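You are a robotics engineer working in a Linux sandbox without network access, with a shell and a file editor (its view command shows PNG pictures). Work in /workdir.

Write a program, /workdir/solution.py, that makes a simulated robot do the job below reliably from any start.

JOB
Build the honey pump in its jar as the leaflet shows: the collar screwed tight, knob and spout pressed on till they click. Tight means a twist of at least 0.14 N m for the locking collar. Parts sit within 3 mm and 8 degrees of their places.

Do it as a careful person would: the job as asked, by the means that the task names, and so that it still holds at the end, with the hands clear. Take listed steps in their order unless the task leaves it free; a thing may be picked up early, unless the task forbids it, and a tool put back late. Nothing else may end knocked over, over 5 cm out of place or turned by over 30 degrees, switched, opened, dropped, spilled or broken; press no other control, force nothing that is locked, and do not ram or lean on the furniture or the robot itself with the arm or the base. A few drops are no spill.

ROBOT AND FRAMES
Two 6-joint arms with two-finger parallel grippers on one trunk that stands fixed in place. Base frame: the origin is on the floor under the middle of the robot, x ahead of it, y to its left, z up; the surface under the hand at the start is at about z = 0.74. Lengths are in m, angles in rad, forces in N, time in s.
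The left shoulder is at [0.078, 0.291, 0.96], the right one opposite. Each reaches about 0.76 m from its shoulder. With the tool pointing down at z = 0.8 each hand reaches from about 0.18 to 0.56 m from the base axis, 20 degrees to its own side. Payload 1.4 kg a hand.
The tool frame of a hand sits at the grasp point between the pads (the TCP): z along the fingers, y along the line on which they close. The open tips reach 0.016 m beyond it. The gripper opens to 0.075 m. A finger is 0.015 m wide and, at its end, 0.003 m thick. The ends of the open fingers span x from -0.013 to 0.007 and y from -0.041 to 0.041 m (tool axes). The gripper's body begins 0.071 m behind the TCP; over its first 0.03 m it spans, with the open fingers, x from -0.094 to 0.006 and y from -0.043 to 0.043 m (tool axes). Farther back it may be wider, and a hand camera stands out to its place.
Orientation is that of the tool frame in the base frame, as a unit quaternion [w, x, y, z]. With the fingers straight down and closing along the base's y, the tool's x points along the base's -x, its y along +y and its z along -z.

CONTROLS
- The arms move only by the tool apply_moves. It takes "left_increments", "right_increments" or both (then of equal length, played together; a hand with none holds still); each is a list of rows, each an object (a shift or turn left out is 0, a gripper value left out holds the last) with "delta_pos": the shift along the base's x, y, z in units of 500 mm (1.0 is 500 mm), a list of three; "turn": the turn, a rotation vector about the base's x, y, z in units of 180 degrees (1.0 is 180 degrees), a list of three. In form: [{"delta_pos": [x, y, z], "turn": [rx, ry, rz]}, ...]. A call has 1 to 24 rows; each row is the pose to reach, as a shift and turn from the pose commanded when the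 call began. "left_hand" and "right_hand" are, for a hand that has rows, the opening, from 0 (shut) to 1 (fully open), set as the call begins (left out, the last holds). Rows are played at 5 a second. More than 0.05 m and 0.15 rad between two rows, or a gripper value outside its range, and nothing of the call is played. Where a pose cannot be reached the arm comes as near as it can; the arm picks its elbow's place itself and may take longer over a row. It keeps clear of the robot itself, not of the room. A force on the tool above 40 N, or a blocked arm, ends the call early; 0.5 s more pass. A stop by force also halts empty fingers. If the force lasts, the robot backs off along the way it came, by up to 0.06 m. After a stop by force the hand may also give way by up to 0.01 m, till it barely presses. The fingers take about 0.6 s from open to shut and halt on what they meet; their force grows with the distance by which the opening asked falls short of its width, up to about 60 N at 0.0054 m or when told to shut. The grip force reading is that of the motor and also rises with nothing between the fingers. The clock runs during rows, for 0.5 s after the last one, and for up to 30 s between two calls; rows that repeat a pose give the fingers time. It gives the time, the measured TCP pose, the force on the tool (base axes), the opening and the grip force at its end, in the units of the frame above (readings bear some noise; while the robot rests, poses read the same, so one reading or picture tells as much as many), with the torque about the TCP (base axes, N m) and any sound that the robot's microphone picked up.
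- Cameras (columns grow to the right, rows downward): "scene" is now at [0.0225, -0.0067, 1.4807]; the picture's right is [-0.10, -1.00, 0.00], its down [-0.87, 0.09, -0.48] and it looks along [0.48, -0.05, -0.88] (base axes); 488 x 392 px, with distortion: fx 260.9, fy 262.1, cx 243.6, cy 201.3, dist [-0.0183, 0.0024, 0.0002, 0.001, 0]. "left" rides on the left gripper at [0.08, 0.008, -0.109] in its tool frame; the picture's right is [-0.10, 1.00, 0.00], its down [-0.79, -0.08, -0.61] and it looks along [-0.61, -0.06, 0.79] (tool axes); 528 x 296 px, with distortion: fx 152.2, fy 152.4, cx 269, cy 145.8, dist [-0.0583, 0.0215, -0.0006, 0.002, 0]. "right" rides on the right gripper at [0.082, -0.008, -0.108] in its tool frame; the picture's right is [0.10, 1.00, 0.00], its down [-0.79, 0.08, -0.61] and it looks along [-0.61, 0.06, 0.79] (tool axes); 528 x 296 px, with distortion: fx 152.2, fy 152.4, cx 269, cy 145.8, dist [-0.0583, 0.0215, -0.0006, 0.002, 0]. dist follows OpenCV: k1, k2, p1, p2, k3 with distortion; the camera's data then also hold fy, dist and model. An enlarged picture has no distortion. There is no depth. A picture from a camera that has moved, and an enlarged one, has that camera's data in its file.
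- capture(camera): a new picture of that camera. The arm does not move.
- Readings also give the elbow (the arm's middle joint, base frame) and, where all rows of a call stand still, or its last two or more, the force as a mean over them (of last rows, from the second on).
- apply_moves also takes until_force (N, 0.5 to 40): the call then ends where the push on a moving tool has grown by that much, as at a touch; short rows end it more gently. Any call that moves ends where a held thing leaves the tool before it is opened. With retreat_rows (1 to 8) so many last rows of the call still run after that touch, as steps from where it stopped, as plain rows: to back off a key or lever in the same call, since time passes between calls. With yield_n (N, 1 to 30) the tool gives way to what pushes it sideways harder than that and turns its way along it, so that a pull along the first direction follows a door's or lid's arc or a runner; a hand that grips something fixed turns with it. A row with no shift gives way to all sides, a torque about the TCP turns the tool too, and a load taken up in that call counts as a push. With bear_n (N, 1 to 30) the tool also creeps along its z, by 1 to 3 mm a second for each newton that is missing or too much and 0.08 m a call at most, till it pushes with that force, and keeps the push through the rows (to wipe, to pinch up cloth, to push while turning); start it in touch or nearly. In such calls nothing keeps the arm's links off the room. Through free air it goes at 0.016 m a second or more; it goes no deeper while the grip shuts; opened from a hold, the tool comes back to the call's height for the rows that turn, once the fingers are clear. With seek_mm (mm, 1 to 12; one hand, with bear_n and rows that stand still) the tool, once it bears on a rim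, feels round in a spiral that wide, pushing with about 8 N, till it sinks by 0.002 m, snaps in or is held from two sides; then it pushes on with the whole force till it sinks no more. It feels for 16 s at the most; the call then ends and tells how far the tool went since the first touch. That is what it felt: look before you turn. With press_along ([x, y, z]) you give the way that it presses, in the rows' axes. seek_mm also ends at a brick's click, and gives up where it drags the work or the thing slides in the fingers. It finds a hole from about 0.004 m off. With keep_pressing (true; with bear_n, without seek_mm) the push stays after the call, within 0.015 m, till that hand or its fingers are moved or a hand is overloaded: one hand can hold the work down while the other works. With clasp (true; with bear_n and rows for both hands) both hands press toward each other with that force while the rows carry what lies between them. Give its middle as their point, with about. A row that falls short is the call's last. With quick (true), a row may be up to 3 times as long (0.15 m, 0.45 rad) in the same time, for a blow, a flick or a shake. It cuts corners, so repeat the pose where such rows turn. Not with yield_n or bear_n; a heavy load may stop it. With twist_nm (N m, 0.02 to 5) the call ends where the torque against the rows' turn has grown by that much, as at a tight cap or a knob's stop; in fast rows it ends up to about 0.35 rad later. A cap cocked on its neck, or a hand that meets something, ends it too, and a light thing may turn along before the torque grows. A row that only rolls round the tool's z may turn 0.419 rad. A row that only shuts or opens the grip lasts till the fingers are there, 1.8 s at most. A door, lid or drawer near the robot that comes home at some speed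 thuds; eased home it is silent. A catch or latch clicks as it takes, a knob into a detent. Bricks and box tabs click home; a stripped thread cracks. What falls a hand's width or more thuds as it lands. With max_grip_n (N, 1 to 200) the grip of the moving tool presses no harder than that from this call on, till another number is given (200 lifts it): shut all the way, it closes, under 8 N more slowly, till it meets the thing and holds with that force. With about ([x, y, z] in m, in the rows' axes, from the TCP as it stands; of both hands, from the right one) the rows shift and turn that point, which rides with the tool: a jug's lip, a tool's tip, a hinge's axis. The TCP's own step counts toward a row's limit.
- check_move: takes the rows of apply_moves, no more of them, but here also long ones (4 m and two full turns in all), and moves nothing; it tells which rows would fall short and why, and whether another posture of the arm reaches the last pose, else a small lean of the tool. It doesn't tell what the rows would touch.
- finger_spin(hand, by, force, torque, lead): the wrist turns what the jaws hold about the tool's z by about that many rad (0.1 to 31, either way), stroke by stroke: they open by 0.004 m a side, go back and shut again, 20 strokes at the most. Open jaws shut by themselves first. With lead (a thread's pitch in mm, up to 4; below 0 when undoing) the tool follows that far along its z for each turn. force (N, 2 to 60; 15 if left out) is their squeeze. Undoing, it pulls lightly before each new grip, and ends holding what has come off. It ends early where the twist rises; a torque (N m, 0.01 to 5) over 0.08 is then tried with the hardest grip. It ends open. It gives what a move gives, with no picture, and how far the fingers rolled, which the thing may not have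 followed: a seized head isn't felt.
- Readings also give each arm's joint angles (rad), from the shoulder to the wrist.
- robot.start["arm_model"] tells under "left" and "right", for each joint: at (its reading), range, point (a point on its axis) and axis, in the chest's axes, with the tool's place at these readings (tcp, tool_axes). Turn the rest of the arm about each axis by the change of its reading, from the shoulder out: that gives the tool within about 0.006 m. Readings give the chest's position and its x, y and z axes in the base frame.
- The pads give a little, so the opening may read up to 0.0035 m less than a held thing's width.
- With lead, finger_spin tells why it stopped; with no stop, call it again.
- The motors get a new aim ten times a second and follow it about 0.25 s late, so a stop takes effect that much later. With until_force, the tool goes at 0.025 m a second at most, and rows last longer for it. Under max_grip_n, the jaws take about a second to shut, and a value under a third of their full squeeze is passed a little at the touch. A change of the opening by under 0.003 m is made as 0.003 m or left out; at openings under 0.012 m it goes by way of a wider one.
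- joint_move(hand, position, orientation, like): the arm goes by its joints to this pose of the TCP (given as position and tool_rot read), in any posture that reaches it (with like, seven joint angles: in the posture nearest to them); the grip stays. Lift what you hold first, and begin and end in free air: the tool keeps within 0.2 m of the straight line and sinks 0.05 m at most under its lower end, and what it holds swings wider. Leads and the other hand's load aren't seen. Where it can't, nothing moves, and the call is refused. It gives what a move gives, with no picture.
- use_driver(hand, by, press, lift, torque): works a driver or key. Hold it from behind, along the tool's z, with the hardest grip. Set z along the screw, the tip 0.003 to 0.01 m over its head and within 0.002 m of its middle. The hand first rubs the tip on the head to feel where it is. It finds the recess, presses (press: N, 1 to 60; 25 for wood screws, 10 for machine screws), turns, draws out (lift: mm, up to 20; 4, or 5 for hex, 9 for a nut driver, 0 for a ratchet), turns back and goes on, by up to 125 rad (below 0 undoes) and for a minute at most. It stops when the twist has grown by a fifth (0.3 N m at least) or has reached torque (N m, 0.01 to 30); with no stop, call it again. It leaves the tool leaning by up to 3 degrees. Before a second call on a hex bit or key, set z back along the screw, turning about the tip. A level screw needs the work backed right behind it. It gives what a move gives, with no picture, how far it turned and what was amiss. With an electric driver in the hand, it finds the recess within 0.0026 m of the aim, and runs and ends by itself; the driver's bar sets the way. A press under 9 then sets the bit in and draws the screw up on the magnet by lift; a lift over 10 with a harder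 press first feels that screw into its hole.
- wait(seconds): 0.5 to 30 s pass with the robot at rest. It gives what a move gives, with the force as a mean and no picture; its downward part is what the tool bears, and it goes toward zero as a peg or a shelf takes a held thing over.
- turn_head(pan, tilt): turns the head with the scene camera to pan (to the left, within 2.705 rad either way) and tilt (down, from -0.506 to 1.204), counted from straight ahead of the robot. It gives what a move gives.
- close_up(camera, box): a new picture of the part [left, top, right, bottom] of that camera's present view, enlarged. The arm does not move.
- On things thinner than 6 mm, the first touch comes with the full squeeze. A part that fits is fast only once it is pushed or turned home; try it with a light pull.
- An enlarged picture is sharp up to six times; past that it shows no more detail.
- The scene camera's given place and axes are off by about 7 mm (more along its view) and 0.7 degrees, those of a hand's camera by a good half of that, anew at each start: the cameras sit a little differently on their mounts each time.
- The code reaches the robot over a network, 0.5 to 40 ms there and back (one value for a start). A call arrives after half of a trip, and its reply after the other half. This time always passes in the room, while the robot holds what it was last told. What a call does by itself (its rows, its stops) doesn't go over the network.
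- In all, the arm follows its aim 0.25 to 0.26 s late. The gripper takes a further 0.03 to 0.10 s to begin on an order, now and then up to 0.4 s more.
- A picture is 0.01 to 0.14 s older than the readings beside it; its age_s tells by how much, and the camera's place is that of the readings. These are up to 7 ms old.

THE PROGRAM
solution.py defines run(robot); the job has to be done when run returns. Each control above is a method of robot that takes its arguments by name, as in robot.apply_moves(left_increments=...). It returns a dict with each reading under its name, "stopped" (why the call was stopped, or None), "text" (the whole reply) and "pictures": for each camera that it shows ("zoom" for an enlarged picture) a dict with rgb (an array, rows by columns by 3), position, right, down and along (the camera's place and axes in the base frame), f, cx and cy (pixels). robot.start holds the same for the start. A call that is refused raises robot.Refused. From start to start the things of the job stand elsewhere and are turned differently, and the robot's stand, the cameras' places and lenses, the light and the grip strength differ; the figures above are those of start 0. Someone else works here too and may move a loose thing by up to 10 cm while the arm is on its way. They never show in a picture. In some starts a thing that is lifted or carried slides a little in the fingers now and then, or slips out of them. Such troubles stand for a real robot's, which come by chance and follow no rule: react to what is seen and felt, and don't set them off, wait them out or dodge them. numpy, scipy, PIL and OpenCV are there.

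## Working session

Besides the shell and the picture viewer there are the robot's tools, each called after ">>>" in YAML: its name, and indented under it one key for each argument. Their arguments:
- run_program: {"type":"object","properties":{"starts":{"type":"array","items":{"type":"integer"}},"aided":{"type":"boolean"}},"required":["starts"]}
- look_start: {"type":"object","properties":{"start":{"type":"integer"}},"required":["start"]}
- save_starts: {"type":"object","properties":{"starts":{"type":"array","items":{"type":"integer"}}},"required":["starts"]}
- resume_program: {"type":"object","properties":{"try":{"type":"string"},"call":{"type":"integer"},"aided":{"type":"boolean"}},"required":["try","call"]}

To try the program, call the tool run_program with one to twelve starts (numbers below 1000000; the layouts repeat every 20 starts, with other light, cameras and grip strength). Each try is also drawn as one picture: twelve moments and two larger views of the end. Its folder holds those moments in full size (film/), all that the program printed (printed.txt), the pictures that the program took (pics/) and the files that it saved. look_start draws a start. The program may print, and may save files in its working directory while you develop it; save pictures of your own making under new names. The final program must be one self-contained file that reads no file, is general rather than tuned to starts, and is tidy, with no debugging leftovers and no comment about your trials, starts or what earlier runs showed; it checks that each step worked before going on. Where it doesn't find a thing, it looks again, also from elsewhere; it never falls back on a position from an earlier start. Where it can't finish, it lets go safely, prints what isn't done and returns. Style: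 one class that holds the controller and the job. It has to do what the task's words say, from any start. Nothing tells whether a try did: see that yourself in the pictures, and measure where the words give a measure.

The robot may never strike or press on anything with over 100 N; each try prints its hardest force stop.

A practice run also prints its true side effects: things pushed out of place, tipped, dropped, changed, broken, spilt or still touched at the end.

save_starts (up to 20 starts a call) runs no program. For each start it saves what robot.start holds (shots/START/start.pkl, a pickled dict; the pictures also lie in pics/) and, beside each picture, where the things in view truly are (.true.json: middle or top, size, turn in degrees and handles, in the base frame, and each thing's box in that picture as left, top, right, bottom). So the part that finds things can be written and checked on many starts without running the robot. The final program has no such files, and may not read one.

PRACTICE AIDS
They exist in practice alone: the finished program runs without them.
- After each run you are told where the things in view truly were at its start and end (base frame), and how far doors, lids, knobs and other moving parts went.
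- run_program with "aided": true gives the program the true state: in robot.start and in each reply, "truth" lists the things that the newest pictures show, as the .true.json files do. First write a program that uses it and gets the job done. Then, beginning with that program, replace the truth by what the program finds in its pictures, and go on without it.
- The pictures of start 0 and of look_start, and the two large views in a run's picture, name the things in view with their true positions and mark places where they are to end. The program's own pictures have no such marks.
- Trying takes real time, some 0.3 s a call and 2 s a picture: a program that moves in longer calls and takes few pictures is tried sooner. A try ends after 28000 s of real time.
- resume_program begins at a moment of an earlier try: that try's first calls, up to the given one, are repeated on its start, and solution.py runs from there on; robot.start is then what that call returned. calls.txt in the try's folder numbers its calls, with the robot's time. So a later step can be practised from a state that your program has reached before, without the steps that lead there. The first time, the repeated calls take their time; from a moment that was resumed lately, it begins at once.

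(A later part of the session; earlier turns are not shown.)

```bash
cd /workdir && cat src/a_head.py src/b_shapes.py src/c_parts.py
```

```text
"""Builds the honey pump in its jar, step by step as the leaflet shows.

All places are held in the kit's frame: its origin is on the board under the middle of the jar,
x points away from the robot and z up. Cameras and parts are placed in it by fitting the outlines
of their models to the edges in the pictures.
"""
import itertools
from types import SimpleNamespace as Record

import cv2
import numpy as np
from scipy.sparse.csgraph import dijkstra
from scipy.spatial import ConvexHull
from scipy.spatial.transform import Rotation

MM = 0.001
DEG = np.pi / 180
X, Y, Z = np.eye(3)


# ---------------------------------------------------------------- rigid motions
# These take single vectors and poses (4 x 4) as well as stacks of them.

def rot(vectors):
    vectors = np.array(vectors, float)
    return Rotation.from_rotvec(vectors.reshape(-1, 3)).as_matrix().reshape(vectors.shape + (3,))


def rotvec(matrices):
    return Rotation.from_matrix(matrices.reshape(-1, 3, 3)).as_rotvec().reshape(matrices.shape[:-1])


def pose(position=(0, 0, 0), rotation=np.eye(3)):
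    frame = np.zeros(np.broadcast_shapes(np.shape(position)[:-1], rotation.shape[:-2]) + (4, 4))
    frame[..., :3, :3], frame[..., :3, 3], frame[..., 3, 3] = rotation, position, 1
    return frame


def spin(axis, angles):
    return pose(rotation=rot(np.multiply.outer(angles, axis)))


def inverse(frame):
    back = frame[..., :3, :3].swapaxes(-1, -2)
    return pose(-(back @ frame[..., :3, 3:])[..., 0], back)


def carry(frame, points):
    points = np.asarray(points, float)
    shift = frame[..., :3, 3] if points.ndim == 1 else frame[..., None, :3, 3]
    return points @ frame[..., :3, :3].swapaxes(-1, -2) + shift


def twist(first, second):
    """The shift and turn from one pose to another, in the axes of the first."""
    step = inverse(first) @ second
    return np.concatenate([step[..., :3, 3], rotvec(step[..., :3, :3])], -1)


def twisted(frame, step):
    return frame @ pose(step[..., :3], rot(step[..., 3:]))


def between(first, second, share):
    return twisted(first, share * twist(first, second))


def length(vectors):
    return np.linalg.norm(vectors, axis=-1)


def unit(vectors):
    return np.asarray(vectors, float) / (length(vectors)[..., None] + 1e-12)


def angle_between(first, second):
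    return np.arccos(np.clip((unit(first) * unit(second)).sum(-1), -1, 1))


def swing(first, second):
    """The shortest rotation that takes one direction to another."""
    axis = np.cross(first, np.add(second, (1e-8, 0.7e-8, 0.4e-8)))
    return rot(unit(1e6 * axis) * angle_between(first, second)[..., None])


def grid(*ranges):
    return np.array(list(itertools.product(*ranges)), float)


def steps(low, high, step):
    return np.arange(low, high + step / 2, step)


def thinned(count, most):
    return np.unique(np.linspace(0, count - 1, min(count, most)).astype(int))


# ---------------------------------------------------------------- shapes
# A shape has edges, for finding it in pictures, and convex solids, for what it hides
# and touches. An edge sample is a point, a tangent and the radius that rounds it.
# The makers below take millimetres.

def edge(points, radius=0.0, step=2.0):
    points = np.asarray(points, float)
    run = np.r_[0, np.cumsum(length(np.diff(points, axis=0)))]
    marks = np.linspace(0, run[-1], 2 * max(2, round(run[-1] / step)) + 1)
    places = np.transpose([np.interp(marks, run, column) for column in points.T])
    middles = places[1::2] * MM
    return np.c_[middles, unit(np.diff(places[::2], axis=0)), np.full(len(middles), radius * MM)]


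def hoop(radius, height, centre=(0, 0), count=72):
    turn = np.linspace(0, 2 * np.pi, count + 1)
    return np.c_[centre[0] + radius * np.cos(turn), centre[1] + radius * np.sin(turn),
                 np.full(count + 1, height)]


def circle(radius, height, centre=(0, 0), rounding=0.0):
    return edge(hoop(radius, height, centre), rounding, min(radius / 4, 2.0))


def oblong(half_x, half_y, radius, height):
    signs = (1, 1), (-1, 1), (-1, -1), (1, -1)
    arcs = [hoop(radius, height, np.multiply(sign, (half_x - radius, half_y - radius)), 16)[4 * k:4 * k + 5]
            for k, sign in enumerate(signs)]
    return np.vstack(arcs + [arcs[0][:1]])


def faces(points):
    planes = ConvexHull(np.asarray(points, float) * MM).equations
    return planes[np.unique(planes.round(5) + 0.0, axis=0, return_index=True)[1]]


def solid(points, *holes):
    corners = np.asarray(points, float) * MM
    middle = (corners.min(0) + corners.max(0)) / 2
    return Record(planes=faces(points), holes=[faces(hole) for hole in holes], middle=middle,
                  reach=length(corners - middle).max(), corners=corners)


def drum(profile, centre=(0, 0)):
    return np.vstack([hoop(radius, height, centre, 16)[1:] for radius, height in profile])


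def shape(*pieces, opaque=True):
    edges = [piece for piece in pieces if isinstance(piece, np.ndarray)]
    solids = [piece for piece in pieces if hasattr(piece, "planes")]
    for piece in pieces:
        if hasattr(piece, "solids"):
            edges.append(piece.edges)
            solids += piece.solids
    corners = np.vstack([piece.corners for piece in solids])
    middle = (corners.min(0) + corners.max(0)) / 2
    return Record(edges=np.vstack(edges + [np.zeros((0, 7))]), solids=solids, opaque=opaque, corners=corners,
                  middle=middle, reach=length(corners - middle).max())


def cylinder(radius, low, high, centre=(0, 0), bore=0.0, rims=(0, 1)):
    """An upright cylinder or tube; rims tells which of its two ends show as circles."""
    mouths = [circle(bore, (low, high)[end], centre) for end in rims if bore]
    holes = [drum([(bore, low - 1), (bore, high + 1)], centre)] if bore else []
    return shape(edge([(*centre, low), (*centre, high)], radius), *mouths,
                 *[circle(radius, (low, high)[end], centre) for end in rims],
                 solid(drum([(radius, low), (radius, high)], centre), *holes))


def box(xs, ys, zs, step=3.0, holes=(), foot=True):
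    corners = grid(xs, ys, zs)
    pairs = [(a, b) for a, b in itertools.combinations(corners, 2)
             if np.sum(a != b) == 1 and (foot or max(a[2], b[2]) > zs[0])]
    return shape(*[edge(pair, 0, step) for pair in pairs], solid(corners, *holes))


def pipe(path, radius):
    path = np.asarray(path, float)
    rods = [a + drum([(radius, 0), (radius, length(b - a))]) @ swing(Z, b - a).T for a, b in zip(path, path[1:])]
    return shape(edge(path, radius), *map(solid, rods))


def sphere(radius):
    profile = [(radius * np.cos(turn), radius * np.sin(turn)) for turn in np.linspace(-1.4, 1.4, 6)]
    return shape(circle(0.01, 0, rounding=radius), solid(drum(profile)))


def beads(points, radius):
    """Small balls (middle and radius) that stand for a moving thing when its way is checked."""
    return np.c_[points, np.full(len(points), radius)] * MM


# ---------------------------------------------------------------- the kit

BARREL, OUTLET = (0, 20), (0, -26)
BOARD_X, BOARD_Y, BOARD_THICK, TABLE_HEIGHT = (-170, 110), (-270, 270), 14, 0.74
TEES = (-125, 115), (-125, 205)
JAR_FLOOR, JAR_TOP, LID_THICK = 4, 90, 3.6

BOARD = box(BOARD_X, BOARD_Y, (-BOARD_THICK, 0), 6, foot=False)
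STANDS = shape(
    cylinder(16.7, 0, 13.8, (-50, 205), 12.4), cylinder(6.7, 0, 13.7, (-50, 125)),
    cylinder(13.8, 0, 16.4, (-80, -216), 8.9), box((-134.5, -123), (-223.8, -208.2), (0, 46.8), foot=False),
    *[cylinder(7.3, 0, 7, tee, rims=(0,)) for tee in TEES],
    *[box(xs, ys, (0, 16.3), foot=False) for xs in ((-56, -24), (24, 56)) for ys in ((-82, -76), (76, 82))],
    *[solid(grid(xs, ys, (0, 16))) for xs in ((-56, -49), (49, 56)) for ys in ((-76, -51), (51, 76))])
JAR = shape(
    edge(oblong(46, 72.7, 5, JAR_TOP + 0.2), 0, 3), edge(oblong(48, 75, 6, JAR_TOP - 0.3), 0, 3),
    edge([(-48, y, z) for y, z in ((50, 35.2), (50, 68.4), (-50, 68.4), (-50, 35.2), (50, 35.2))], 0, 3),
    *[edge([(x, y, 18), (x, y, 88)], 6, 3) for x, y in grid((-42, 42), (-69, 69))],
    solid(np.vstack([oblong(48, 75, 6, z) for z in (0, JAR_TOP)]), np.vstack([oblong(46, 73, 4, z) for z in (4, 99)])))
TABLE = shape(solid(grid((-235, 450), (-900, 330), (-60, -BOARD_THICK))))
LANDMARKS = "board", "stands", "jar"
# Room that the hands leave alone, for what stands beside and behind the board.
KEEP_OUT = shape(solid(np.vstack([oblong(100, 90, 60, -14), oblong(85, 75, 60, 70), oblong(50, 40, 39, 130)])
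                       + (-15, -420, 0)),
                 solid(grid((-200, 150), (-900, -530), (-14, 50))),
                 solid([(x, y, z) for x, z in ((185, -14), (400, -14), (270, 265), (320, 265)) for y in (-170, 215)]))


def body_shape():
    return shape(box((-19, 19), (-41, 41), (0, 7.6)), cylinder(15.8, 7.6, 82, BARREL, 11.9, ()),
                 cylinder(19.2, 82, 85.6, BARREL), cylinder(15.8, 85.6, 112, BARREL, 11.9, (1,)),
                 circle(15.8, 7.6, BARREL), cylinder(12.25, 7.6, 103.7, OUTLET, 9.1))


def lid_shape():
    holes = (16.9, BARREL), (13.35, OUTLET)
    return shape(box((-48, 48), (-75, 75), (0, LID_THICK), 3, [drum([(r, -1), (r, 5)], at) for r, at in holes]),
                 *[circle(r, z, at) for r, at in holes for z in (0, LID_THICK)],
                 box((33.5, 43), (-24.4, 24.4), (LID_THICK, 28)))


def spring_shape():
    turns = np.linspace(0, 9.5, 300)
    wire = np.c_[10.05 * np.cos(2 * np.pi * turns), 10.05 * np.sin(2 * np.pi * turns),
                 np.interp(turns, (1.05, 8.45), (1.1, 54.1))]
    return shape(edge(wire, 0.9, 4), solid(drum([(11, 0), (11, 55)])), opaque=False)


def knob_shape():
    dome = [(5.5 + 13.6 * np.cos(turn), 10.2 + 13.6 * np.sin(turn)) for turn in np.linspace(0, 1.57, 5)]
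    return shape(edge([(0, 0, 0), (0, 0, 10.2)], 19), circle(19, 0), circle(5, 0),
                 circle(5.5, 10.2, rounding=13.6), solid(drum([(19, 0)] + dome), drum([(5, -1), (5, 12)])))


def spout_shape():
    bend = [(-11.6 * (1 - np.cos(turn)), 0, 24.1 + 11.6 * np.sin(turn)) for turn in np.linspace(0, np.pi / 2, 4)]
    path = np.array([(0, 0, 13.4), *bend, (-65.8, 0, 35.7), (-78.5, 0, 18.3)])
    mouth = hoop(5.3, 0) @ swing(Z, path[-1] - path[-2]).T + path[-1]
    return shape(cylinder(8.35, -14.5, 0, rims=()), circle(7.1, -16), cylinder(12.5, 0, 13.4),
                 pipe(path, 5.3), edge(mouth, 0, 1.5))


SHAPES = {
    "body": body_shape(),
    "ball": sphere(8),
    "spring": spring_shape(),
    "plunger": shape(cylinder(11.25, 0, 13), cylinder(4.85, 13, 83.4, rims=(1,)), circle(3.7, 85),
                     solid(drum([(4.85, 83.4), (3.7, 85)]))),
    "lid": lid_shape(),
    "collar": shape(cylinder(21.15, 0, 23, bore=16.5, rims=(0,)), cylinder(21.15, 23, 26, bore=5.6, rims=(1,))),
    "ring": cylinder(11.8, 0, 11, bore=5.5),
    "knob": knob_shape(),
    "spout": spout_shape(),
}
```

```bash
cd /workdir && cat src/d_vision.py src/d_wfind.py
```

```text
# ---------------------------------------------------------------- seeing
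# A node is a pose that a fit may change; a thing is a shape at the end of a chain of nodes.

def node(frame, shift=None, turn=None):
    """A pose, with its uncertainty along and about its own axes (none: it is held fixed)."""
    made = Record(pose=frame.copy(), prior=frame.copy(), weight=None)
    if shift is not None:
        made.weight = np.diag(1 / np.r_[np.ones(3) * shift, np.ones(3) * turn] ** 2)
    return made


def placed(chain):
    frame = np.eye(4)
    for link in chain:
        frame = frame @ link.pose
    return frame


def thing(name, form, *chain):
    return Record(name=name, shape=form, chain=chain)


def told_camera(picture):
    axes = np.c_[picture["right"], picture["down"], picture["along"]]
    return pose(picture["position"], Rotation.from_matrix(axes).as_matrix())


def zoom_box(lens, point, radius):
    """The box of a camera's picture that holds a ball, which is given in the camera's frame."""
    size = np.array(lens["rgb"].shape[1::-1])
    depth = max(point[2], 0.05)
    slope = np.clip(point[:2] / depth, -1.8, 1.8)
    bulge = np.polyval([lens["dist"][1], lens["dist"][0], 1], slope @ slope) if "dist" in lens else 1
    half = size * np.clip(lens["f"] * radius * length(point) / depth ** 2 / size[1], 1 / 12, 1 / 2)
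    middle = np.clip(lens["f"] * bulge * slope + (lens["cx"], lens["cy"]), half, size - half)
    return np.r_[middle - half, middle + half].round().astype(int).tolist()


def make_view(picture):
    rgb = np.ascontiguousarray(picture["rgb"])
    focal = np.array([picture["f"], picture.get("fy", picture["f"])])
    centre = np.array([picture["cx"], picture["cy"]]) - 0.5
    if picture.get("dist") is not None:
        lens = np.array([[focal[0], 0, centre[0]], [0, focal[1], centre[1]], [0, 0, 1]])
        maps = cv2.initUndistortRectifyMap(lens, np.array(picture["dist"], float), None, lens,
                                           rgb.shape[1::-1], cv2.CV_32FC1)
        rgb = cv2.remap(rgb, *maps, cv2.INTER_CUBIC, borderMode=cv2.BORDER_REPLICATE)
    smooth = cv2.GaussianBlur(rgb.astype(np.float32), (0, 0), 0.6)
    across, down = (cv2.Scharr(smooth, -1, *way, scale=1 / 32) for way in ((1, 0), (0, 1)))
    tensor = np.dstack([(across * across).mean(2), (across * down).mean(2), (down * down).mean(2)])
    tensor /= (cv2.GaussianBlur(smooth.mean(2), (0, 0), 1.5)[..., None] + 25) / 150
    grain = np.sqrt(np.percentile(tensor[..., 0] + tensor[..., 2], 30))
    told = told_camera(picture)
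    return Record(rgb=rgb, focal=focal, centre=centre, size=np.array(rgb.shape[1::-1]), tensor=tensor,
                  faint=max(1.5, 2.5 * grain), told=told, chain=(node(told),), things=[])


def project(view, points):
    """Pixels of points that are given in the camera's own frame."""
    return points[..., :2] / np.maximum(points[..., 2:], 1e-4) * view.focal + view.centre


def span(planes, eye, rays, margin):
    """Where rays from the eye enter and leave a convex solid, in parts of their length."""
    rate = rays @ planes[:, :3].T
    cut = -(planes[:, :3] @ eye + planes[:, 3] + margin) / np.where(np.abs(rate) < 1e-12, 1e-12, rate)
    return np.where(rate < -1e-12, cut, -np.inf).max(1), np.where(rate < -1e-12, np.inf, cut).min(1)


def hidden(eye, points, things, margin=0.3 * MM, start=0.0):
    """Which points the things hide from the eye; the first stretch of each ray may be left out."""
    blocked = np.zeros(len(points), bool)
    for other in (other for other in things if other.shape.opaque):
        back = inverse(placed(other.chain))
        origin = carry(back, eye)
        rays = carry(back, points) - origin
        lengths = (rays * rays).sum(1)
        for piece in other.shape.solids:
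            way = piece.middle - origin
            near = np.flatnonzero(~blocked & (way @ way - (rays @ way) ** 2 / lengths < piece.reach ** 2))
            if len(near):
                enter, leave = span(piece.planes, origin, rays[near], margin)
                enter, leave = np.maximum(enter, start / np.sqrt(lengths[near])), np.minimum(leave, 1)
                hit = enter < leave
                for hole in piece.holes:
                    first, last = span(hole, origin, rays[near], -margin)
                    hit &= (first > enter) | (last < leave)
                blocked[near[hit]] = True
    return blocked


def contour(form, eye):
    """The points and tangents of a shape's outline, seen from a point in its own frame."""
    points, tangents, radii = form.edges[:, :3], form.edges[:, 3:6], form.edges[:, 6:]
    toward = eye - points
    toward -= tangents * (toward * tangents).sum(1, keepdims=True)
    lean = np.minimum(radii / length(toward)[:, None], 1)
    toward = unit(toward)
    middle = points + radii * lean * toward
    aside = radii * np.sqrt(1 - lean ** 2) * np.cross(tangents, toward)
    round_ones = radii[:, 0] > 0
    return np.vstack([middle + aside, (middle - aside)[round_ones]]), np.vstack([tangents, tangents[round_ones]])


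def outline(view, item, others):
    """The visible outline of a thing: points in the world, their pixels and normals."""
    camera, frame = placed(view.chain), placed(item.chain)
    points, tangents = contour(item.shape, carry(inverse(frame), camera[:3, 3]))
    points, tangents = carry(frame, points), tangents @ frame[:3, :3].T @ camera[:3, :3]
    local = carry(inverse(camera), points)
    pixels = project(view, local)
    along = tangents[:, :2] - local[:, :2] * tangents[:, 2:] / np.maximum(local[:, 2:], 1e-4)
    keep = np.flatnonzero((local[:, 2] > 0.02) & (pixels > 3).all(1) & (pixels < view.size - 4).all(1)
                          & (length(along) > 0.25))
    keep = keep[~hidden(camera[:3, 3], points[keep], others, start=50 * MM)]
    return points[keep], pixels[keep], unit(along[keep, ::-1] * (1, -1))


def edge_marks(view, pixels, normals, reach):
    """Along each normal: the places (pixels) and worths (0 to 1) of the picture's edges."""
    steps = np.arange(-reach - 1, reach + 2, dtype=np.float32)
    grid = (pixels[:, None] + steps[:, None] * normals[:, None]).astype(np.float32)
    side = (normals[:, None, ::-1] * (1.3, -1.3)).astype(np.float32)
    tensor = sum(cv2.remap(view.tensor, grid + k * side, None, cv2.INTER_LINEAR) for k in (-1, 0, 1)) / 3
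    nx, ny = normals[:, :1], normals[:, 1:]
    power = np.maximum(tensor[..., 0] * nx * nx + 2 * tensor[..., 1] * nx * ny + tensor[..., 2] * ny * ny, 0)
    aligned = power / (tensor[..., 0] + tensor[..., 2] + 1e-6)
    level = np.sqrt(power)
    before, here, after = level[:, :-2], level[:, 1:-1], level[:, 2:]
    worth = np.clip(1 - view.faint / (here + 1e-6), 0, 1) * np.clip(4 * aligned[:, 1:-1] - 2.6, 0, 1)
    worth *= (here >= before) & (here > after)
    places = steps[1:-1] + np.clip((before - after) / (2 * (before - 2 * here + after) - 1e-6), -0.5, 0.5)
    best = np.argsort(-worth / (1 + np.abs(places) / reach), axis=1)[:, :6]
    return np.take_along_axis(places, best, 1), np.take_along_axis(worth, best, 1)


def gather(views, free, slack, names):
    """For every outline point: how the free nodes move it, and the edges that lie near it."""
    rows = []
    for view in views:
        camera = placed(view.chain)
        for item in view.things:
            moved = [(link, chain[:k + 1], sign) for chain, sign in ((item.chain, 1), (view.chain, -1))
                     for k, link in enumerate(chain) if id(link) in free
                     and not any(link is other for other in (view.chain if sign > 0 else item.chain))]
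            if not moved or not len(item.shape.edges) or (names and item.name not in names):
                continue
            points, pixels, normals = outline(view, item, view.things)
            if len(points) < 4:
                continue
            local = carry(inverse(camera), points)
            scaled = normals * view.focal / local[:, 2:]
            pull = np.c_[scaled, -(scaled * local[:, :2]).sum(1) / local[:, 2]] @ camera[:3, :3].T
            slopes = np.zeros((len(points), 6 * len(free)))
            for link, chain, sign in moved:
                frame = placed(chain)
                way = sign * pull @ frame[:3, :3]
                column = 6 * free[id(link)]
                slopes[:, column:column + 6] = np.c_[way, np.cross(carry(inverse(frame), points), way)]
            spread = np.clip(slack * view.focal[0] / local[:, 2], 0.8, 14)
            places, worths = edge_marks(view, pixels, normals, int(2 * spread.max()) + 3)
            rows.append((slopes, places, worths, spread, np.full(len(points), min(1, 60 / len(points)) ** 0.5)))
    return [np.concatenate(column) for column in zip(*rows)]


def fit(views, nodes, slacks=(2 * MM, 0.7 * MM, 0), names=None, hold=None):
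    """Moves the nodes till the outlines lie on the pictures' edges; gives the information matrix."""
    free = {id(link): k for k, link in enumerate(nodes)}
    prior = np.zeros((6 * len(nodes),) * 2)
    for k, link in enumerate(nodes):
        prior[6 * k:6 * k + 6, 6 * k:6 * k + 6] = link.weight
    information = prior
    for slack in slacks:
        found = gather(views, free, slack, names)
        if not found:
            break
        slopes, places, worths, spread, share = found
        home = np.concatenate([twist(link.pose, link.prior) for link in nodes])
        step = np.zeros(len(home))
        for narrowing in (1, 1, 0.8, 0.8, 0.6, 0.6, 0.5, 0.5):
            width = np.maximum(spread * narrowing, 0.8)
            belief = worths * np.exp(-0.5 * ((places - (slopes @ step)[:, None]) / width[:, None]) ** 2)
            total = belief.sum(1)
            weights = share * total / (total + 0.15) / (1.5 * width) ** 2
            information = prior + (slopes.T * weights) @ slopes
            aim = (belief * places).sum(1) / (total + 1e-9)
            step = np.linalg.solve(information, prior @ home + slopes.T @ (weights * aim))
        for k, link in enumerate(nodes):
            link.pose = twisted(link.pose, step[6 * k:6 * k + 6])
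        if hold:
            hold()
    return information - prior


def agreement(views, name, tolerance=1.2):
    """The part of a thing's visible outline that lies on edges, and the number of its points."""
    hits = []
    for view in views:
        for item in view.things:
            if item.name == name:
                _, pixels, normals = outline(view, item, view.things)
                if len(pixels):
                    places, worths = edge_marks(view, pixels, normals, 3)
                    hits.append((np.minimum(2 * worths, 1) * np.exp(-0.5 * (places / tolerance) ** 2)).max(1))
    hits = np.concatenate(hits + [[]])
    return (hits.mean() if len(hits) else 0.0), len(hits)


def edge_distances(view, ignored=False):
    """For each of eight directions, every pixel's distance to the nearest edge that faces it."""
    xx, xy, yy = np.moveaxis(view.tensor, 2, 0)
    level, facing = np.sqrt(xx + yy), 0.5 * np.arctan2(2 * xy, xx - yy)
    columns, rows = np.meshgrid(*[np.arange(n, dtype=np.float32) for n in view.size])
    ridge = (level > 1.8 * view.faint) > ignored
    for sign in (-1, 1):
        ridge &= level >= cv2.remap(level, columns + sign * np.cos(facing), rows + sign * np.sin(facing),
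                                    cv2.INTER_LINEAR)
    return np.array([cv2.distanceTransform((~ridge | (np.cos(2 * facing - k * np.pi / 4) < 0.77)).astype(np.uint8),
                                           cv2.DIST_L2, 3) for k in range(8)])


def look_up(maps, pixels, normals):
    """The values of eight maps, one for each direction, at outline pixels (0 outside of the picture)."""
    bins = np.round(np.arctan2(normals[..., 1], normals[..., 0]) * (8 / np.pi)).astype(int) % 8
    size = maps.shape[:0:-1]
    spots = np.clip(pixels + 0.5, -1, size).astype(int)
    inside = (spots.min(-1) > 0) & (spots[..., 0] < size[0]) & (spots[..., 1] < size[1])
    return inside * maps[bins, inside * spots[..., 1], inside * spots[..., 0]]


def try_motions(view, motions, tolerance, names=None, most=120):
    """Scores motions of the named things, given in the world, by how their outlines meet edges."""
    found = [outline(view, item, view.things) for item in view.things
             if len(item.shape.edges) and (not names or item.name in names)]
    found = [[column[thinned(len(column), most)] for column in columns] for columns in found]
    points, _, normals = map(np.concatenate, zip(*found))
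    motions = inverse(placed(view.chain)) @ motions
    local = points @ motions[:, :3, :3].transpose(0, 2, 1) + motions[:, None, :3, 3]
    closeness = 1 / (1 + (edge_distances(view) / tolerance) ** 2)
    return look_up(closeness, project(view, local), normals).sum(1) / (len(points) + 1)


def clearance(frames, balls, things, enough=30 * MM):
    """For each frame: the least gap between the beads that it carries and the things."""
    points = carry(frames, balls[:, :3]).reshape(-1, 3)
    radii = np.resize(balls[:, 3], len(points))
    gaps = np.full(len(points), enough)
    for item in things:
        frame = placed(item.chain)
        extent, near = carry(frame, item.shape.corners), np.arange(len(points))
        for k in 2, 1, 0:
            beyond = np.abs(points[near, k] - (extent[:, k].min() + extent[:, k].max()) / 2) - np.ptp(extent[:, k]) / 2
            near = near[beyond < radii[near] + enough]
        local = carry(inverse(frame), points[near])
        for piece in item.shape.solids:
            close = length(local - piece.middle) < piece.reach + radii[near] + enough
            spots, chosen = np.c_[local[close], np.ones(close.sum())], near[close]
            gap = (spots @ piece.planes.T).max(1)
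            for hole in piece.holes:
                gap = np.maximum(gap, -(spots @ hole.T).max(1))
            gaps[chosen] = np.minimum(gaps[chosen], gap - radii[chosen])
    return gaps.reshape(frames.shape[:-2] + (len(balls),)).min(-1)


def colours(view, points):
    """The picture's colours at points in the world (black outside of it)."""
    pixels = project(view, carry(inverse(placed(view.chain)), points.reshape(-1, 3))).astype(np.float32)
    return cv2.remap(view.rgb, pixels.reshape(len(points), -1, 2), None, cv2.INTER_LINEAR).reshape(points.shape)


def board_guesses(view):
    """Poses of the kit, in the frame of the view, at which the board covers the most blue."""
    cell, height = 5 * MM, TABLE_HEIGHT + BOARD_THICK * MM
    xs, ys = steps(-0.1, 1.1, cell), steps(-0.8, 0.8, cell)
    red, green, blue = colours(view, grid(xs, ys, [height]).reshape(len(xs), len(ys), 3)).astype(np.float32).T
    bluish = (((blue - red) > 0.12 * (red + green + blue + 30)) & (blue > green)).T.astype(np.float32) - 0.25
    offsets = grid(steps(-0.34, 0.34, cell), steps(-0.34, 0.34, cell), [0])
    found = []
    for yaw in steps(-45, 45, 3) * DEG:
        x, y, _ = (offsets @ rot(yaw * Z)).T / MM
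        inside = (x > BOARD_X[0]) & (x < BOARD_X[1]) & (y > BOARD_Y[0]) & (y < BOARD_Y[1])
        cover = cv2.filter2D(bluish, -1, inside.reshape(137, 137).astype(np.float32) / inside.sum())
        row, column = np.unravel_index(cover.argmax(), cover.shape)
        found.append((cover.max(), pose((xs[row], ys[column], height), rot(yaw * Z))))
    return [frame for cover, frame in sorted(found, key=lambda item: -item[0])[:3] if cover > 0.1]


def lock_on(views, link, motions, slack):
    """Places a camera's node from afar: tries its motions, and refines the best few by the kit's edges."""
    start, best = link.pose, (-1.0, link.pose)
    scores = sum(try_motions(view, start @ inverse(start @ motions), 2.5, LANDMARKS) for view in views)
    for k in np.argsort(-scores)[:4]:
        link.pose = start @ motions[k]
        fit(views, [link], slack * np.array([1, 0.6, 0.35, 0.2, 0]), LANDMARKS)
        best = max(best, (kit_agreement(views), link.pose), key=lambda item: item[0])
    link.pose = best[1]
    return best[0]


def kit_agreement(views):
    shares, counts = np.transpose([agreement(views, name) for name in LANDMARKS])
    return shares @ np.minimum(counts, 60) / max(np.minimum(counts, 60).sum(), 100)


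# ---------------------------------------------------------------- finding loose parts

SEARCH_AREA = grid(steps(-230, 210, 5), steps(-340, 330, 5), [0]) * MM


def ground(points):
    """The height of the board or the table under points."""
    x, y = points[..., 0] / MM, points[..., 1] / MM
    return -BOARD_THICK * MM * ((np.abs(x - np.mean(BOARD_X)) > np.ptp(BOARD_X) / 2 - 2) | (np.abs(y) > BOARD_Y[1] - 2))


def headroom(form, frames):
    """How far a shape in these poses is above the board, and how far above the table beside it."""
    points = np.vstack([form.edges[form.edges[:, 6] == 0, :3], form.corners])
    points = carry(frames.astype(np.float32), points[thinned(len(points), 173)]).astype(np.float32)
    floor = ground(points)
    return np.array([np.where(side, points[..., 2] - floor, 1).min(-1) for side in (floor == 0, floor < 0)])


def leveller(part, frames):
    """The turns that bring a part from these poses to the nearest way in which it lies on a flat top."""
    up = frames[..., 2, :3]
    if part.round:
        nearest = part.ups[np.abs(np.arccos(up[..., 2:].clip(-1, 1)) - np.arccos(part.ups[:, 2])).argmin(-1)]
        nearest = nearest * Z + unit(up * (1, 1, 0)) * nearest[..., :1]
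    else:
        nearest = part.ups[(up @ part.ups.T).argmax(-1)]
    return pose(part.shape.middle, swing(up, nearest)) @ pose(-part.shape.middle)


def steadiness(part, frames):
    """1 for poses in which a part lies flat or leans across the board's edge, 0 for those in which it can't rest."""
    room = np.abs(headroom(part.shape, frames))
    lean = length(rotvec(leveller(part, frames)[..., :3, :3]))
    return 1 / (1 + np.minimum(room.max(0) / (3 * MM), lean / (5 * DEG) + room.min(0) / (3 * MM)) ** 2)


def lay_flat(part, frames):
    frames = frames @ inverse(leveller(part, frames))
    frames[..., 2, 3] -= headroom(part.shape, frames).min(0)
    return frames


def sketches(form, count=40):
    """A shape's visible outline, thinned out, from each of many sides."""
    if not hasattr(form, "sides"):
        height, turn = np.linspace(-0.995, 0.995, 200), 2.39996 * np.arange(200)
        form.sides = np.c_[np.sqrt(1 - height ** 2)[:, None] * np.c_[np.cos(turn), np.sin(turn)], height]
        form.sketches = []
        for eye in form.middle + 0.45 * form.sides:
            points, tangents = contour(form, eye)
            seen = np.flatnonzero(~hidden(eye, points, [thing("", form)]))
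            form.sketches.append(np.c_[points, tangents][seen[np.linspace(0, len(seen) - 1, count).astype(int)]])
        form.sketches = np.array(form.sketches, np.float32)
    return form.sides, form.sketches


def tints(view):
    """Where the picture is red, where yellow and where neither of these nor green."""
    red, green, blue = np.moveaxis(cv2.GaussianBlur(view.rgb, (0, 0), 1).astype(np.float32) + 8, 2, 0)
    masks = {"red": (red > 1.9 * green) & (red > 1.9 * blue), "yellow": (green > 1.6 * blue) & (red > 0.9 * green)}
    masks["plain"] = ~(masks["red"] | masks["yellow"] | (green > 1.15 * np.maximum(red, blue)))
    return masks


def clues(view):
    """What a view shows beyond the things that are known: its other edges, and how far each pixel sees."""
    back, shape_of = inverse(placed(view.chain)), view.size[::-1]
    depth, explained = np.full(shape_of, 9, np.float32), np.zeros(shape_of, np.uint8)
    scale = view.focal[0] * MM / length(back[:3, 3])
    for item in view.things:
        _, pixels, normals = outline(view, item, view.things)
        for pixel, along in zip(pixels, normals[:, ::-1] * (3.5, -3.5) * scale):
            cv2.line(explained, *np.int32([pixel - along, pixel + along]).tolist(), 1, 3)
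        for piece in item.shape.solids if item.name not in ("board", "table", "room") else ():
            corners = carry(back @ placed(item.chain), piece.corners)
            hull = cv2.convexHull(np.int32(project(view, corners[corners[:, 2] > 0.03]).clip(-3000, 3000)))
            if hull is not None:
                cover = cv2.fillConvexPoly(np.zeros(shape_of, np.uint8), hull, 1) > 0
                depth[cover] = np.minimum(depth[cover], corners[:, 2].mean())
                explained[cover] |= item.name != "jar"
    distances = edge_distances(view, explained > 0)
    return Record(view=view, back=back, depth=depth, scale=scale, distances=distances, tints=tints(view),
                  covered=cv2.erode(np.uint8(depth < 9), np.ones((3, 3))) > 0)


def evidence(clue, tint, tolerance):
    """Eight maps of how much an outline pixel speaks for a part of this tint."""
    blur = max(tolerance * clue.scale, 1.0)
    close = 1 / (1 + (clue.distances / np.float32(blur)) ** 2)
    tinted = cv2.dilate(np.uint8(clue.tints[tint]), np.ones((2 * int(blur) + 3,) * 2)) > 0
    worth = np.where(tinted, close - 0.5 * close.mean(0) + (-0.2 if tint == "plain" else 0.1), -0.25)
    return worth * ~clue.covered


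def weigh(form, frames, clue, maps):
    """How much a view speaks for each of these poses of a shape."""
    frames = (clue.back @ frames).astype(np.float32)
    middles = carry(frames, form.middle)
    off = np.abs(project(clue.view, middles) - clue.view.size / 2) - clue.view.size / 2
    seen = np.flatnonzero(off.max(1) < form.reach / MM * clue.scale / 2)
    sides, library = sketches(form)
    sketch = library[(-(middles[seen, None] @ frames[seen, :3, :3])[:, 0] @ sides.T).argmax(1)]
    turned = frames[seen, :3, :3].swapaxes(1, 2)
    local, tangents = sketch[..., :3] @ turned + frames[seen, None, :3, 3], sketch[..., 3:] @ turned
    along = tangents[..., :2] - local[..., :2] * (tangents[..., 2:] / local[..., 2:])
    scores = np.zeros(len(frames))
    scores[seen] = look_up(maps, project(clue.view, local), along[..., ::-1] * np.float32((1, -1))).mean(1)
    return scores


def busy_places(found, tint):
    """The places on the board and around it at which nearly all views show something of this tint."""
    places = SEARCH_AREA + np.outer(ground(SEARCH_AREA) + 10 * MM, Z)
    votes = np.zeros((2, len(places)))
    for clue in found:
        size = 2 * int(12 * clue.scale) + 1
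        marks = (clue.distances.min(0) < 1) & (cv2.dilate(np.uint8(clue.tints[tint]), np.ones((3, 3))) > 0)
        busy = cv2.blur(np.float32(marks), (size, size)) * size > 0.8
        states = np.broadcast_to(np.where(clue.covered, 0, 2 - busy), (8,) + busy.shape)
        state = look_up(states, project(clue.view, carry(clue.back, places)), places)
        votes += state == 1, state == 2
    return places[votes[0] > 3 * votes[1]]


def likely_poses(part, found, chance):
    """A few poses of a part that the views speak for, bred from random ones on the ground."""
    places, form, count = busy_places(found, part.tint), part.shape, part.tries
    if not len(places):
        return []
    places = chance.choice(places, count) + chance.normal(0, 3 * MM, (count, 3))
    at_edge = np.ptp(ground(places[:, None] + hoop(form.reach, 0, count=8)), axis=1) > 0
    leans = chance.normal(0, 0.35, (count, 3)) * np.outer(chance.random(count) < 0.05 + 0.5 * at_edge, (1, 1, 0))
    frames = (pose(places, rot(leans)) @ spin(Z, chance.uniform(0, 2 * np.pi, count))
              @ pose(rotation=swing(chance.choice(part.ups, count), Z))
              @ chance.choice(part.symmetries, count) @ pose(-form.middle))
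    frames[:, 2, 3] -= headroom(form, frames).min(0)
    for tolerance in 3 + form.reach / 0.025, 4, 3.2, 2.5, 2, 1.5, 1.2:
        scores = sum(weigh(form, frames, clue, evidence(clue, part.tint, tolerance)) for clue in found)
        order = np.argsort(-scores)[:2000]
        frames = frames[order]
        frames = frames[np.argsort(-scores[order] * (tolerance + steadiness(part, frames)))]
        kinds = np.c_[carry(frames, form.middle)[:, :2] / 0.01, frames[:, :3, 2] / 0.4, frames[:, :3, 1] / 0.4]
        kinds = kinds[:, :5 if part.round else 8].round()
        best = frames[np.sort(np.unique(kinds, axis=0, return_index=True)[1])[:int(12 * tolerance ** 2)]]
        spread = 0.5 * tolerance * MM * np.array([1, 1, 1] + [2 / form.reach] * 2 + [(2 + 9 * part.round) / form.reach])
        changes = chance.normal(0, spread * chance.uniform(0.3, 1.5, (4000, 1)))
        frames = twisted(np.resize(best, (4000, 4, 4)) @ pose(form.middle), changes) @ pose(-form.middle)
        frames[:2000] = lay_flat(part, frames[:2000])
        frames[2000:3600, 2, 3] -= headroom(form, frames[2000:3600]).min(0)
        frames[-len(best):] = best
    return best[:4]


def fit_part(part, link, views, slacks=(1.5 * MM, 0.8 * MM, 0)):
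    """Fits a loose part to the views; one that lies nearly flat is taken to lie flat."""
    def hold():
        flat = lay_flat(part, link.pose)
        if length(twist(flat, link.pose) / np.repeat([4 * MM, 0.2 * MM / part.shape.reach + 6 * DEG], 3)) < 1:
            link.pose = flat
    return fit(views, [link], slacks, [part.name], hold)


def find_part(part, views, chance):
    """The best fitting node for a part, and how much the views from two places speak for it."""
    found, best = [clues(view) for view in views], (0.0, None)
    for frame in likely_poses(part, found, chance):
        link = node(frame, 3 * MM, 5 * DEG)
        with_part = [Record(**{**vars(view), "things": view.things + [thing(part.name, part.shape, link)]})
                     for view in views]
        fit_part(part, link, with_part)
        places = {}
        for clue in found:
            score = weigh(part.shape, link.pose[None], clue, evidence(clue, part.tint, 1.2))[0]
            places.setdefault(id(clue.view.chain[0]), []).append(score)
        scores = np.sort([max(each, key=abs) for each in places.values()])
        score = (scores.sum() - 0.5 * scores[-1]) * (0.6 + 0.4 * steadiness(part, link.pose))
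        best = max(best, (score, link), key=lambda item: item[0])
    return best
```

```bash
cd /workdir && cat src/e_arm.py src/f_grips.py
```

```text
# ---------------------------------------------------------------- the arms

SIDES = {"left": 1, "right": -1}
JOINT_AXES = np.array([Z, Y, Y, Y, Z, X])
JOINT_SEATS = pose(MM * np.array([(0, 0, 0), (20, 0, 0), (0, 0, 264), (245, 0, 60), (74, 0, 0), (0, 0, 0)]))
JOINT_SEATS[2] = JOINT_SEATS[2] @ spin(Y, -np.pi / 2)
TOOL_SEAT = pose((0.1663, 0, -0.044), rot(Y * np.pi / 2))
JOINT_LOW = np.array([-2.0, -1.5, 0.45, -1.51, -1.51, -2.04])
JOINT_HIGH = np.array([2.0, 2.0, 2.9, 1.51, 1.51, 2.04])
LINK_MASSES = (1, (0, 0, 0.13), 1.4), (2, (0.13, 0, 0.05), 1.0), (3, (0.06, 0, 0.02), 0.45), (5, (0.057, 0, 0), 1.0)
STIFFNESS = np.array([80, 80, 80, 12, 12, 12])
FRICTION_LAG = np.array([4, 15, 11, 10, 8, 6]) * 1e-3
SAG = np.array([0, -2, -3, 1, 0, 0]) * 1e-3
BACKLASH = 0.002
FULL_OPENING = 0.075
TRUNK = shape(solid(grid((-60, 162), (-412, 412), (835, 895))), solid(drum([(30, 890), (30, 1500)], (-35, 0))))

# What the readings don't tell of an arm, in rows of six: the place of its foot, the seat of its tool,
# and for each joint its zero, its give under load, its backlash and what is left over.
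FLAW_MEAN = np.array([[0] * 6] * 3 + [[0, 0, 0, 0.007, 0.007, 0], [BACKLASH] * 6, [0] * 6]).ravel()
FLAW_SPREAD = np.array([[0.02, 0.02, 0.008, 0.015, 0.015, 0.03], [0.001] * 3 + [0.007] * 3, [0.028] * 6,
                        [1e-4, 0.001, 0.001, 0.004, 0.006, 0.001], [0.0007] * 6,
                        [0.001, 0.001, 0.001, 0.002, 0.002, 0.002]]).ravel()


def links(angles):
    """The frames of the six joints and of the tool, from the arm's foot."""
    frames = [np.eye(4)]
    for k in range(6):
        frames.append(frames[-1] @ JOINT_SEATS[k] @ spin(JOINT_AXES[k], angles[..., k]))
    return np.stack(frames[1:] + [frames[-1] @ TOOL_SEAT], -3)


def tool_at(angles):
    return links(angles)[..., 6, :, :]


def joint_angles(tools):
    """The joint angles that bring the tool to these poses; out of reach, the elbow is left straight."""
    wrist = carry(tools, (-0.044, 0, -0.1663))
    heading = np.arctan2(wrist[..., 1], wrist[..., 0])
    axes = rot(np.multiply.outer(-heading, Z)) @ tools[..., :3, :3]
    pitch = (np.arctan2(-axes[..., 2, 2], axes[..., 0, 2]) + np.pi / 2) % (2 * np.pi) - np.pi / 2
    yaw = np.arcsin(np.clip(axes[..., 1, 2], -1, 1))
    roll = np.arctan2(np.sin(pitch) * axes[..., 0, 1] + np.cos(pitch) * axes[..., 2, 1],
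                      (axes[..., 1, 1] + 1e-12) / np.maximum(np.cos(yaw), 1e-6))
    out = length(wrist[..., :2]) - 0.02 - 0.074 * np.cos(pitch)
    up = wrist[..., 2] + 0.074 * np.sin(pitch)
    upper, fore = 0.264, np.hypot(0.245, 0.06)
    bend = np.arccos(np.clip((out ** 2 + up ** 2 - upper ** 2 - fore ** 2) / (2 * upper * fore), -1, 1))
    shoulder = np.arctan2(out, up) - np.arctan2(fore * np.sin(bend), upper + fore * np.cos(bend))
    elbow = bend + np.arctan2(0.06, 0.245)
    return np.stack([heading, shoulder, elbow, pitch - shoulder - elbow + np.pi / 2, yaw, roll], -1)


def leeway(angles):
    """How far the nearest joint is from the end of its range."""
    return np.minimum(angles - JOINT_LOW, JOINT_HIGH - angles).min(-1)


def levers(frames, point):
    """How a point moves with each joint."""
    axes = np.einsum("kij,kj->ki", frames[:6, :3, :3], JOINT_AXES)
    return np.cross(axes, point - frames[:6, :3, 3])


def joint_errors(arm, angles, flaws):
    frames = links(angles)
    load = sum(-9.81 * mass * levers(frames, carry(frames[k], at))[:, 2] * (np.arange(6) <= k)
               for k, at, mass in LINK_MASSES)
    flank = np.clip(arm.flank + load / 0.04, -1, 1)
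    return np.einsum("...kj,kj->...j", flaws[..., 2:, :], [np.ones(6), load, flank, np.ones(6)])


def true_links(arm, angles, flaws=None):
    """Where the links truly are, in the kit's frame, when the motors read these angles."""
    flaws = arm.flaws if flaws is None else flaws
    flaws = flaws.reshape(flaws.shape[:-1] + (6, 6))
    errors = joint_errors(arm, angles if angles.ndim == 1 else angles[len(angles) // 2], flaws)
    frames = twisted(arm.foot, flaws[..., :1, :]) @ links(angles + errors)
    frames[..., 6, :, :] = twisted(frames[..., 6, :, :], flaws[..., 1, :])
    return frames


def motor_angles(arm, tools):
    """The readings at which the tool truly has these poses; exact for one, near enough for a stack."""
    flaws = arm.flaws.reshape(6, 6)
    true = joint_angles(inverse(twisted(arm.foot, flaws[0])) @ tools @ inverse(twisted(np.eye(4), flaws[1])))
    angles = true - joint_errors(arm, arm.angles, flaws)
    for _ in range(2 * (tools.ndim == 2)):
        angles = true - joint_errors(arm, angles, flaws)
    return angles


def tool_doubt(arm):
    """The tool's pose as reckoned, its slopes against the arm's flaws, and its covariance."""
    tools = true_links(arm, arm.angles, arm.flaws + 1e-5 * np.eye(37, 36, -1))[:, 6]
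    slopes = twist(tools[0], tools[1:]).T / 1e-5
    return tools[0], slopes, slopes @ arm.doubt @ slopes.T


def learn_flaws(arm, seen, information):
    """A Kalman update of the arm's flaws from a fit that placed the tool."""
    reckoned, slopes, doubt = tool_doubt(arm)
    gain = arm.doubt @ slopes.T @ np.linalg.inv(doubt)
    arm.flaws = arm.flaws + gain @ twist(reckoned, seen)
    arm.doubt = arm.doubt - gain @ (doubt - np.linalg.inv(np.linalg.inv(doubt) + information)) @ gain.T


def note_travel(arm, angles):
    """Takes in a new reading: backlash changes sides, and what was only locally true fades."""
    travel, arm.angles = angles - arm.angles, angles
    arm.flank = np.clip(arm.flank - travel / BACKLASH, -1, 1)
    kept = np.r_[np.ones(30), np.exp(-np.abs(travel) / 0.2 - 0.02)]
    arm.flaws = arm.flaws * kept
    arm.doubt = arm.doubt * np.outer(kept, kept) + np.diag((1 - kept ** 2) * FLAW_SPREAD ** 2)


def row_aims(start, end, pace):
    """Joint aims from one to another, no farther apart than a row may be."""
    tools = tool_at(np.linspace(start, end, 9))
    hops = twist(tools[:-1], tools[1:])
    count = 8 * max(length(hops[:, :3]).max() / 0.04, length(hops[:, 3:]).max() / 0.13, np.abs(end - start).max() / 1.2)
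    return list(np.linspace(start, end, 2 + int(count / pace))[1:])


def tool_pose(position, heading, tilt, roll=0.0):
    """A tool that leans from straight down toward a heading."""
    return pose(position) @ spin(Z, heading) @ spin(Y, np.pi - np.asarray(tilt)) @ spin(Z, roll)


# A finger, level by level from its tip: z, x of the near and of the far edge, and thickness.
FINGER = np.array([(16, 5.4, -3, 3), (8, 6.2, -12.3, 3.9), (-14, 8.3, -26.7, 6.4), (-26, 9.4, -34.5, 10),
                   (-40, 10.8, -43.6, 14.4), (-56, 12.3, -56, 19), (-71, 12.3, -80, 20)])


def finger_shape(side):
    levels = [[(x, side * y, z) for y in (0, thick) for x in (near, far)] for z, near, far, thick in FINGER]
    inner_near, inner_far, outer_near, _ = np.swapaxes(levels, 0, 1)
    lines = inner_near[:6], inner_far[:5], outer_near[:6], [outer_near[0], inner_near[0], inner_far[0]]
    return shape(*[edge(line, 0, 1.5) for line in lines], *[solid(a + b) for a, b in zip(levels, levels[1:])])


def finger_beads(side):
    rows = []
    for z, count in (14.2, 2), (9, 3), (2, 4), (-6, 4), (-14, 4), (-24, 4), (-36, 4), (-50, 4), (-62, 5):
        near, far, thick = (np.interp(-z, -FINGER[:, 0], column) for column in FINGER.T[1:])
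        across = np.linspace(near - thick / 2, far + thick / 2, count)
        rows.append(beads(grid(across, [side * thick / 2], [z]), thick / 2))
    return np.vstack(rows)


FINGER_SHAPES = {side: finger_shape(side) for side in (-1, 1)}
FINGER_BEADS = {side: finger_beads(side) for side in (-1, 1)}
PALM = shape(solid(grid((-92, 12), (-46, 46), (-84, -58))), solid(grid((-100, -70), (-16, 16), (-116, -84))),
             solid(drum([(31, -84), (31, -175)], (-44, 0))), solid(grid((-20, 80), (-12, 12), (-128, -112))),
             solid(grid((70, 104), (-22, 22), (-136, -104))))
PALM_BEADS = np.vstack([beads(grid((-1, -22, -43, -64, -84), (-36, -12, 12, 36), [-71]), 13),
                        beads(grid([-44], [0], (-108, -140, -170)), 33), beads([(-86, 0, -100)], 20),
                        beads(grid((0, 22, 44, 66), [0], [-120]), 10), beads(grid([87], (-6, 6), [-119]), 18)])
LIMBS = {1: ([(0, 0, 0), (0, 0, 264)], 42), 2: ([(0, 0, 0), (50, 0, 58), (245, 0, 60)], 38),
         3: ([(74, 0, -30), (74, 0, 100)], 42)}
LIMB_SHAPES = {k: shape(*pipe(path, radius).solids) for k, (path, radius) in LIMBS.items()}
LIMB_BEADS = {k: edge(path, radius, 45)[:, (0, 1, 2, 6)] for k, (path, radius) in LIMBS.items()}


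# ---------------------------------------------------------------- the parts and the ways to hold them

SPARE = 14 * MM
APPROACH = 45 * MM


def hand_room(tools, openings, things):
    """The least gap between a hand and things; the palm has to keep farther off than the fingers."""
    gaps = [clearance(tools @ pose(np.multiply.outer(side * openings / 2, Y)), FINGER_BEADS[side], things)
            for side in (-1, 1)]
    return np.min(gaps + [clearance(tools, PALM_BEADS, things) - 3 * MM], 0)


def grips(points, axes, width, depths=(4, 8, 12), cost=0.0):
    """Tool poses in a part's frame that close along the axes on the points (mm), with widths and costs."""
    seats = pose(np.array(points)[:, None] * MM, swing(Y, np.array(axes, float))).reshape(-1, 1, 1, 4, 4)
    tools = seats @ spin(Y, steps(0, 352, 7.5) * DEG)[:, None] @ pose(grid([2], [0], -np.array(depths)) * MM)
    costs = np.resize(cost + (np.array(depths) / 15) ** 2, tools.size // 16)
    return tools.reshape(-1, 4, 4), np.full(len(costs), width * MM), costs


def kit_part(name, ups, tries, *ways, tint="plain", force=60, turns=True, flips=False):
    """A part of the pump. Ups are its directions that may point up as it lies; it may be alike when turned or flipped."""
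    form = SHAPES[name.split()[-1]]
    symmetries = spin(Z, steps(0, 345, 15) * DEG if turns else [0.0])
    if flips:
        symmetries = np.vstack([symmetries, pose(2 * form.middle, rot(np.pi * X)) @ symmetries])
    tools, widths, costs = map(np.concatenate, zip(*ways))
    alone = [thing(name, form)]
    free = hand_room(tools, widths + 3 * MM, alone) > 1 * MM
    for back in 0, APPROACH / 3:
        free &= hand_room(tools @ pose(-back * Z), widths + SPARE, alone) > 2 * MM
    corners = form.corners[thinned(len(form.corners), 61)]
    return Record(name=name, shape=form, ups=np.array(ups), tries=tries, tint=tint, force=force, round=turns,
                  symmetries=symmetries, grips=Record(tools=tools[free], widths=widths[free], costs=costs[free]),
                  beads=np.c_[corners, np.zeros(len(corners))], chain=(), views=[], done=False)


def kit_parts():
    """The parts in the leaflet's order."""
    around, upright = hoop(1, 0, count=24)[1:], hoop(1, 0, count=12)[1:, ::-1]
    return [
        kit_part("body", [Z, X, -X], 40000, grips([(*BARREL, 100)], around, 31.6, (2, 8)),
                 grips([(*OUTLET, 90)], around, 24.5, (2, 8), 0.4), turns=False),
        *[kit_part(name, [Z], 3000, grips([(0, 0, 0)], [Y], 16, (9, 11)), force=20)
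          for name in ("first ball", "second ball")],
        kit_part("spring", [Z, -Z, X], 20000, grips(grid([0], [0], (13, 27.5, 42)), [Y], 22), force=15, flips=True),
        kit_part("plunger", [Z, Z, X], 10000, grips(grid([0], [0], (58, 72)), [Y], 9.7)),
        kit_part("lid", [Z], 15000, grips(grid([38.2], (-12, 0, 12), [19]), [X, -X], 9.5),
                 grips(grid([38.2], [0], (17, 22)), [Y, -Y], 48.8, cost=0.3), turns=False),
        kit_part("collar", [Z, Z, -Z, X], 20000, grips(grid([0], [0], (14, 19)), [Y], 42.3)),
        kit_part("ring", [Z, -Z, X], 3000, grips([(0, 0, 5.5)], [Y], 23.6, (8, 11, 13.5)), tint="yellow", force=25,
                 flips=True),
        kit_part("knob", [Z, -Z, X], 4000, grips(grid([0], [0], (6, 9)), [Y], 38, (8, 11, 13)), tint="red"),
        kit_part("spout", [Y, -Y], 40000, grips([(0, 0, 7)], around, 25, (6, 11)),
                 grips([(-1, 0, 25), (-8, 0, 33)], [Y, -Y], 10.6, (6, 11)),
                 grips(grid((-28, -50), [0], [35.7]), upright, 10.6, (8, 12), 1.0), turns=False)]
```

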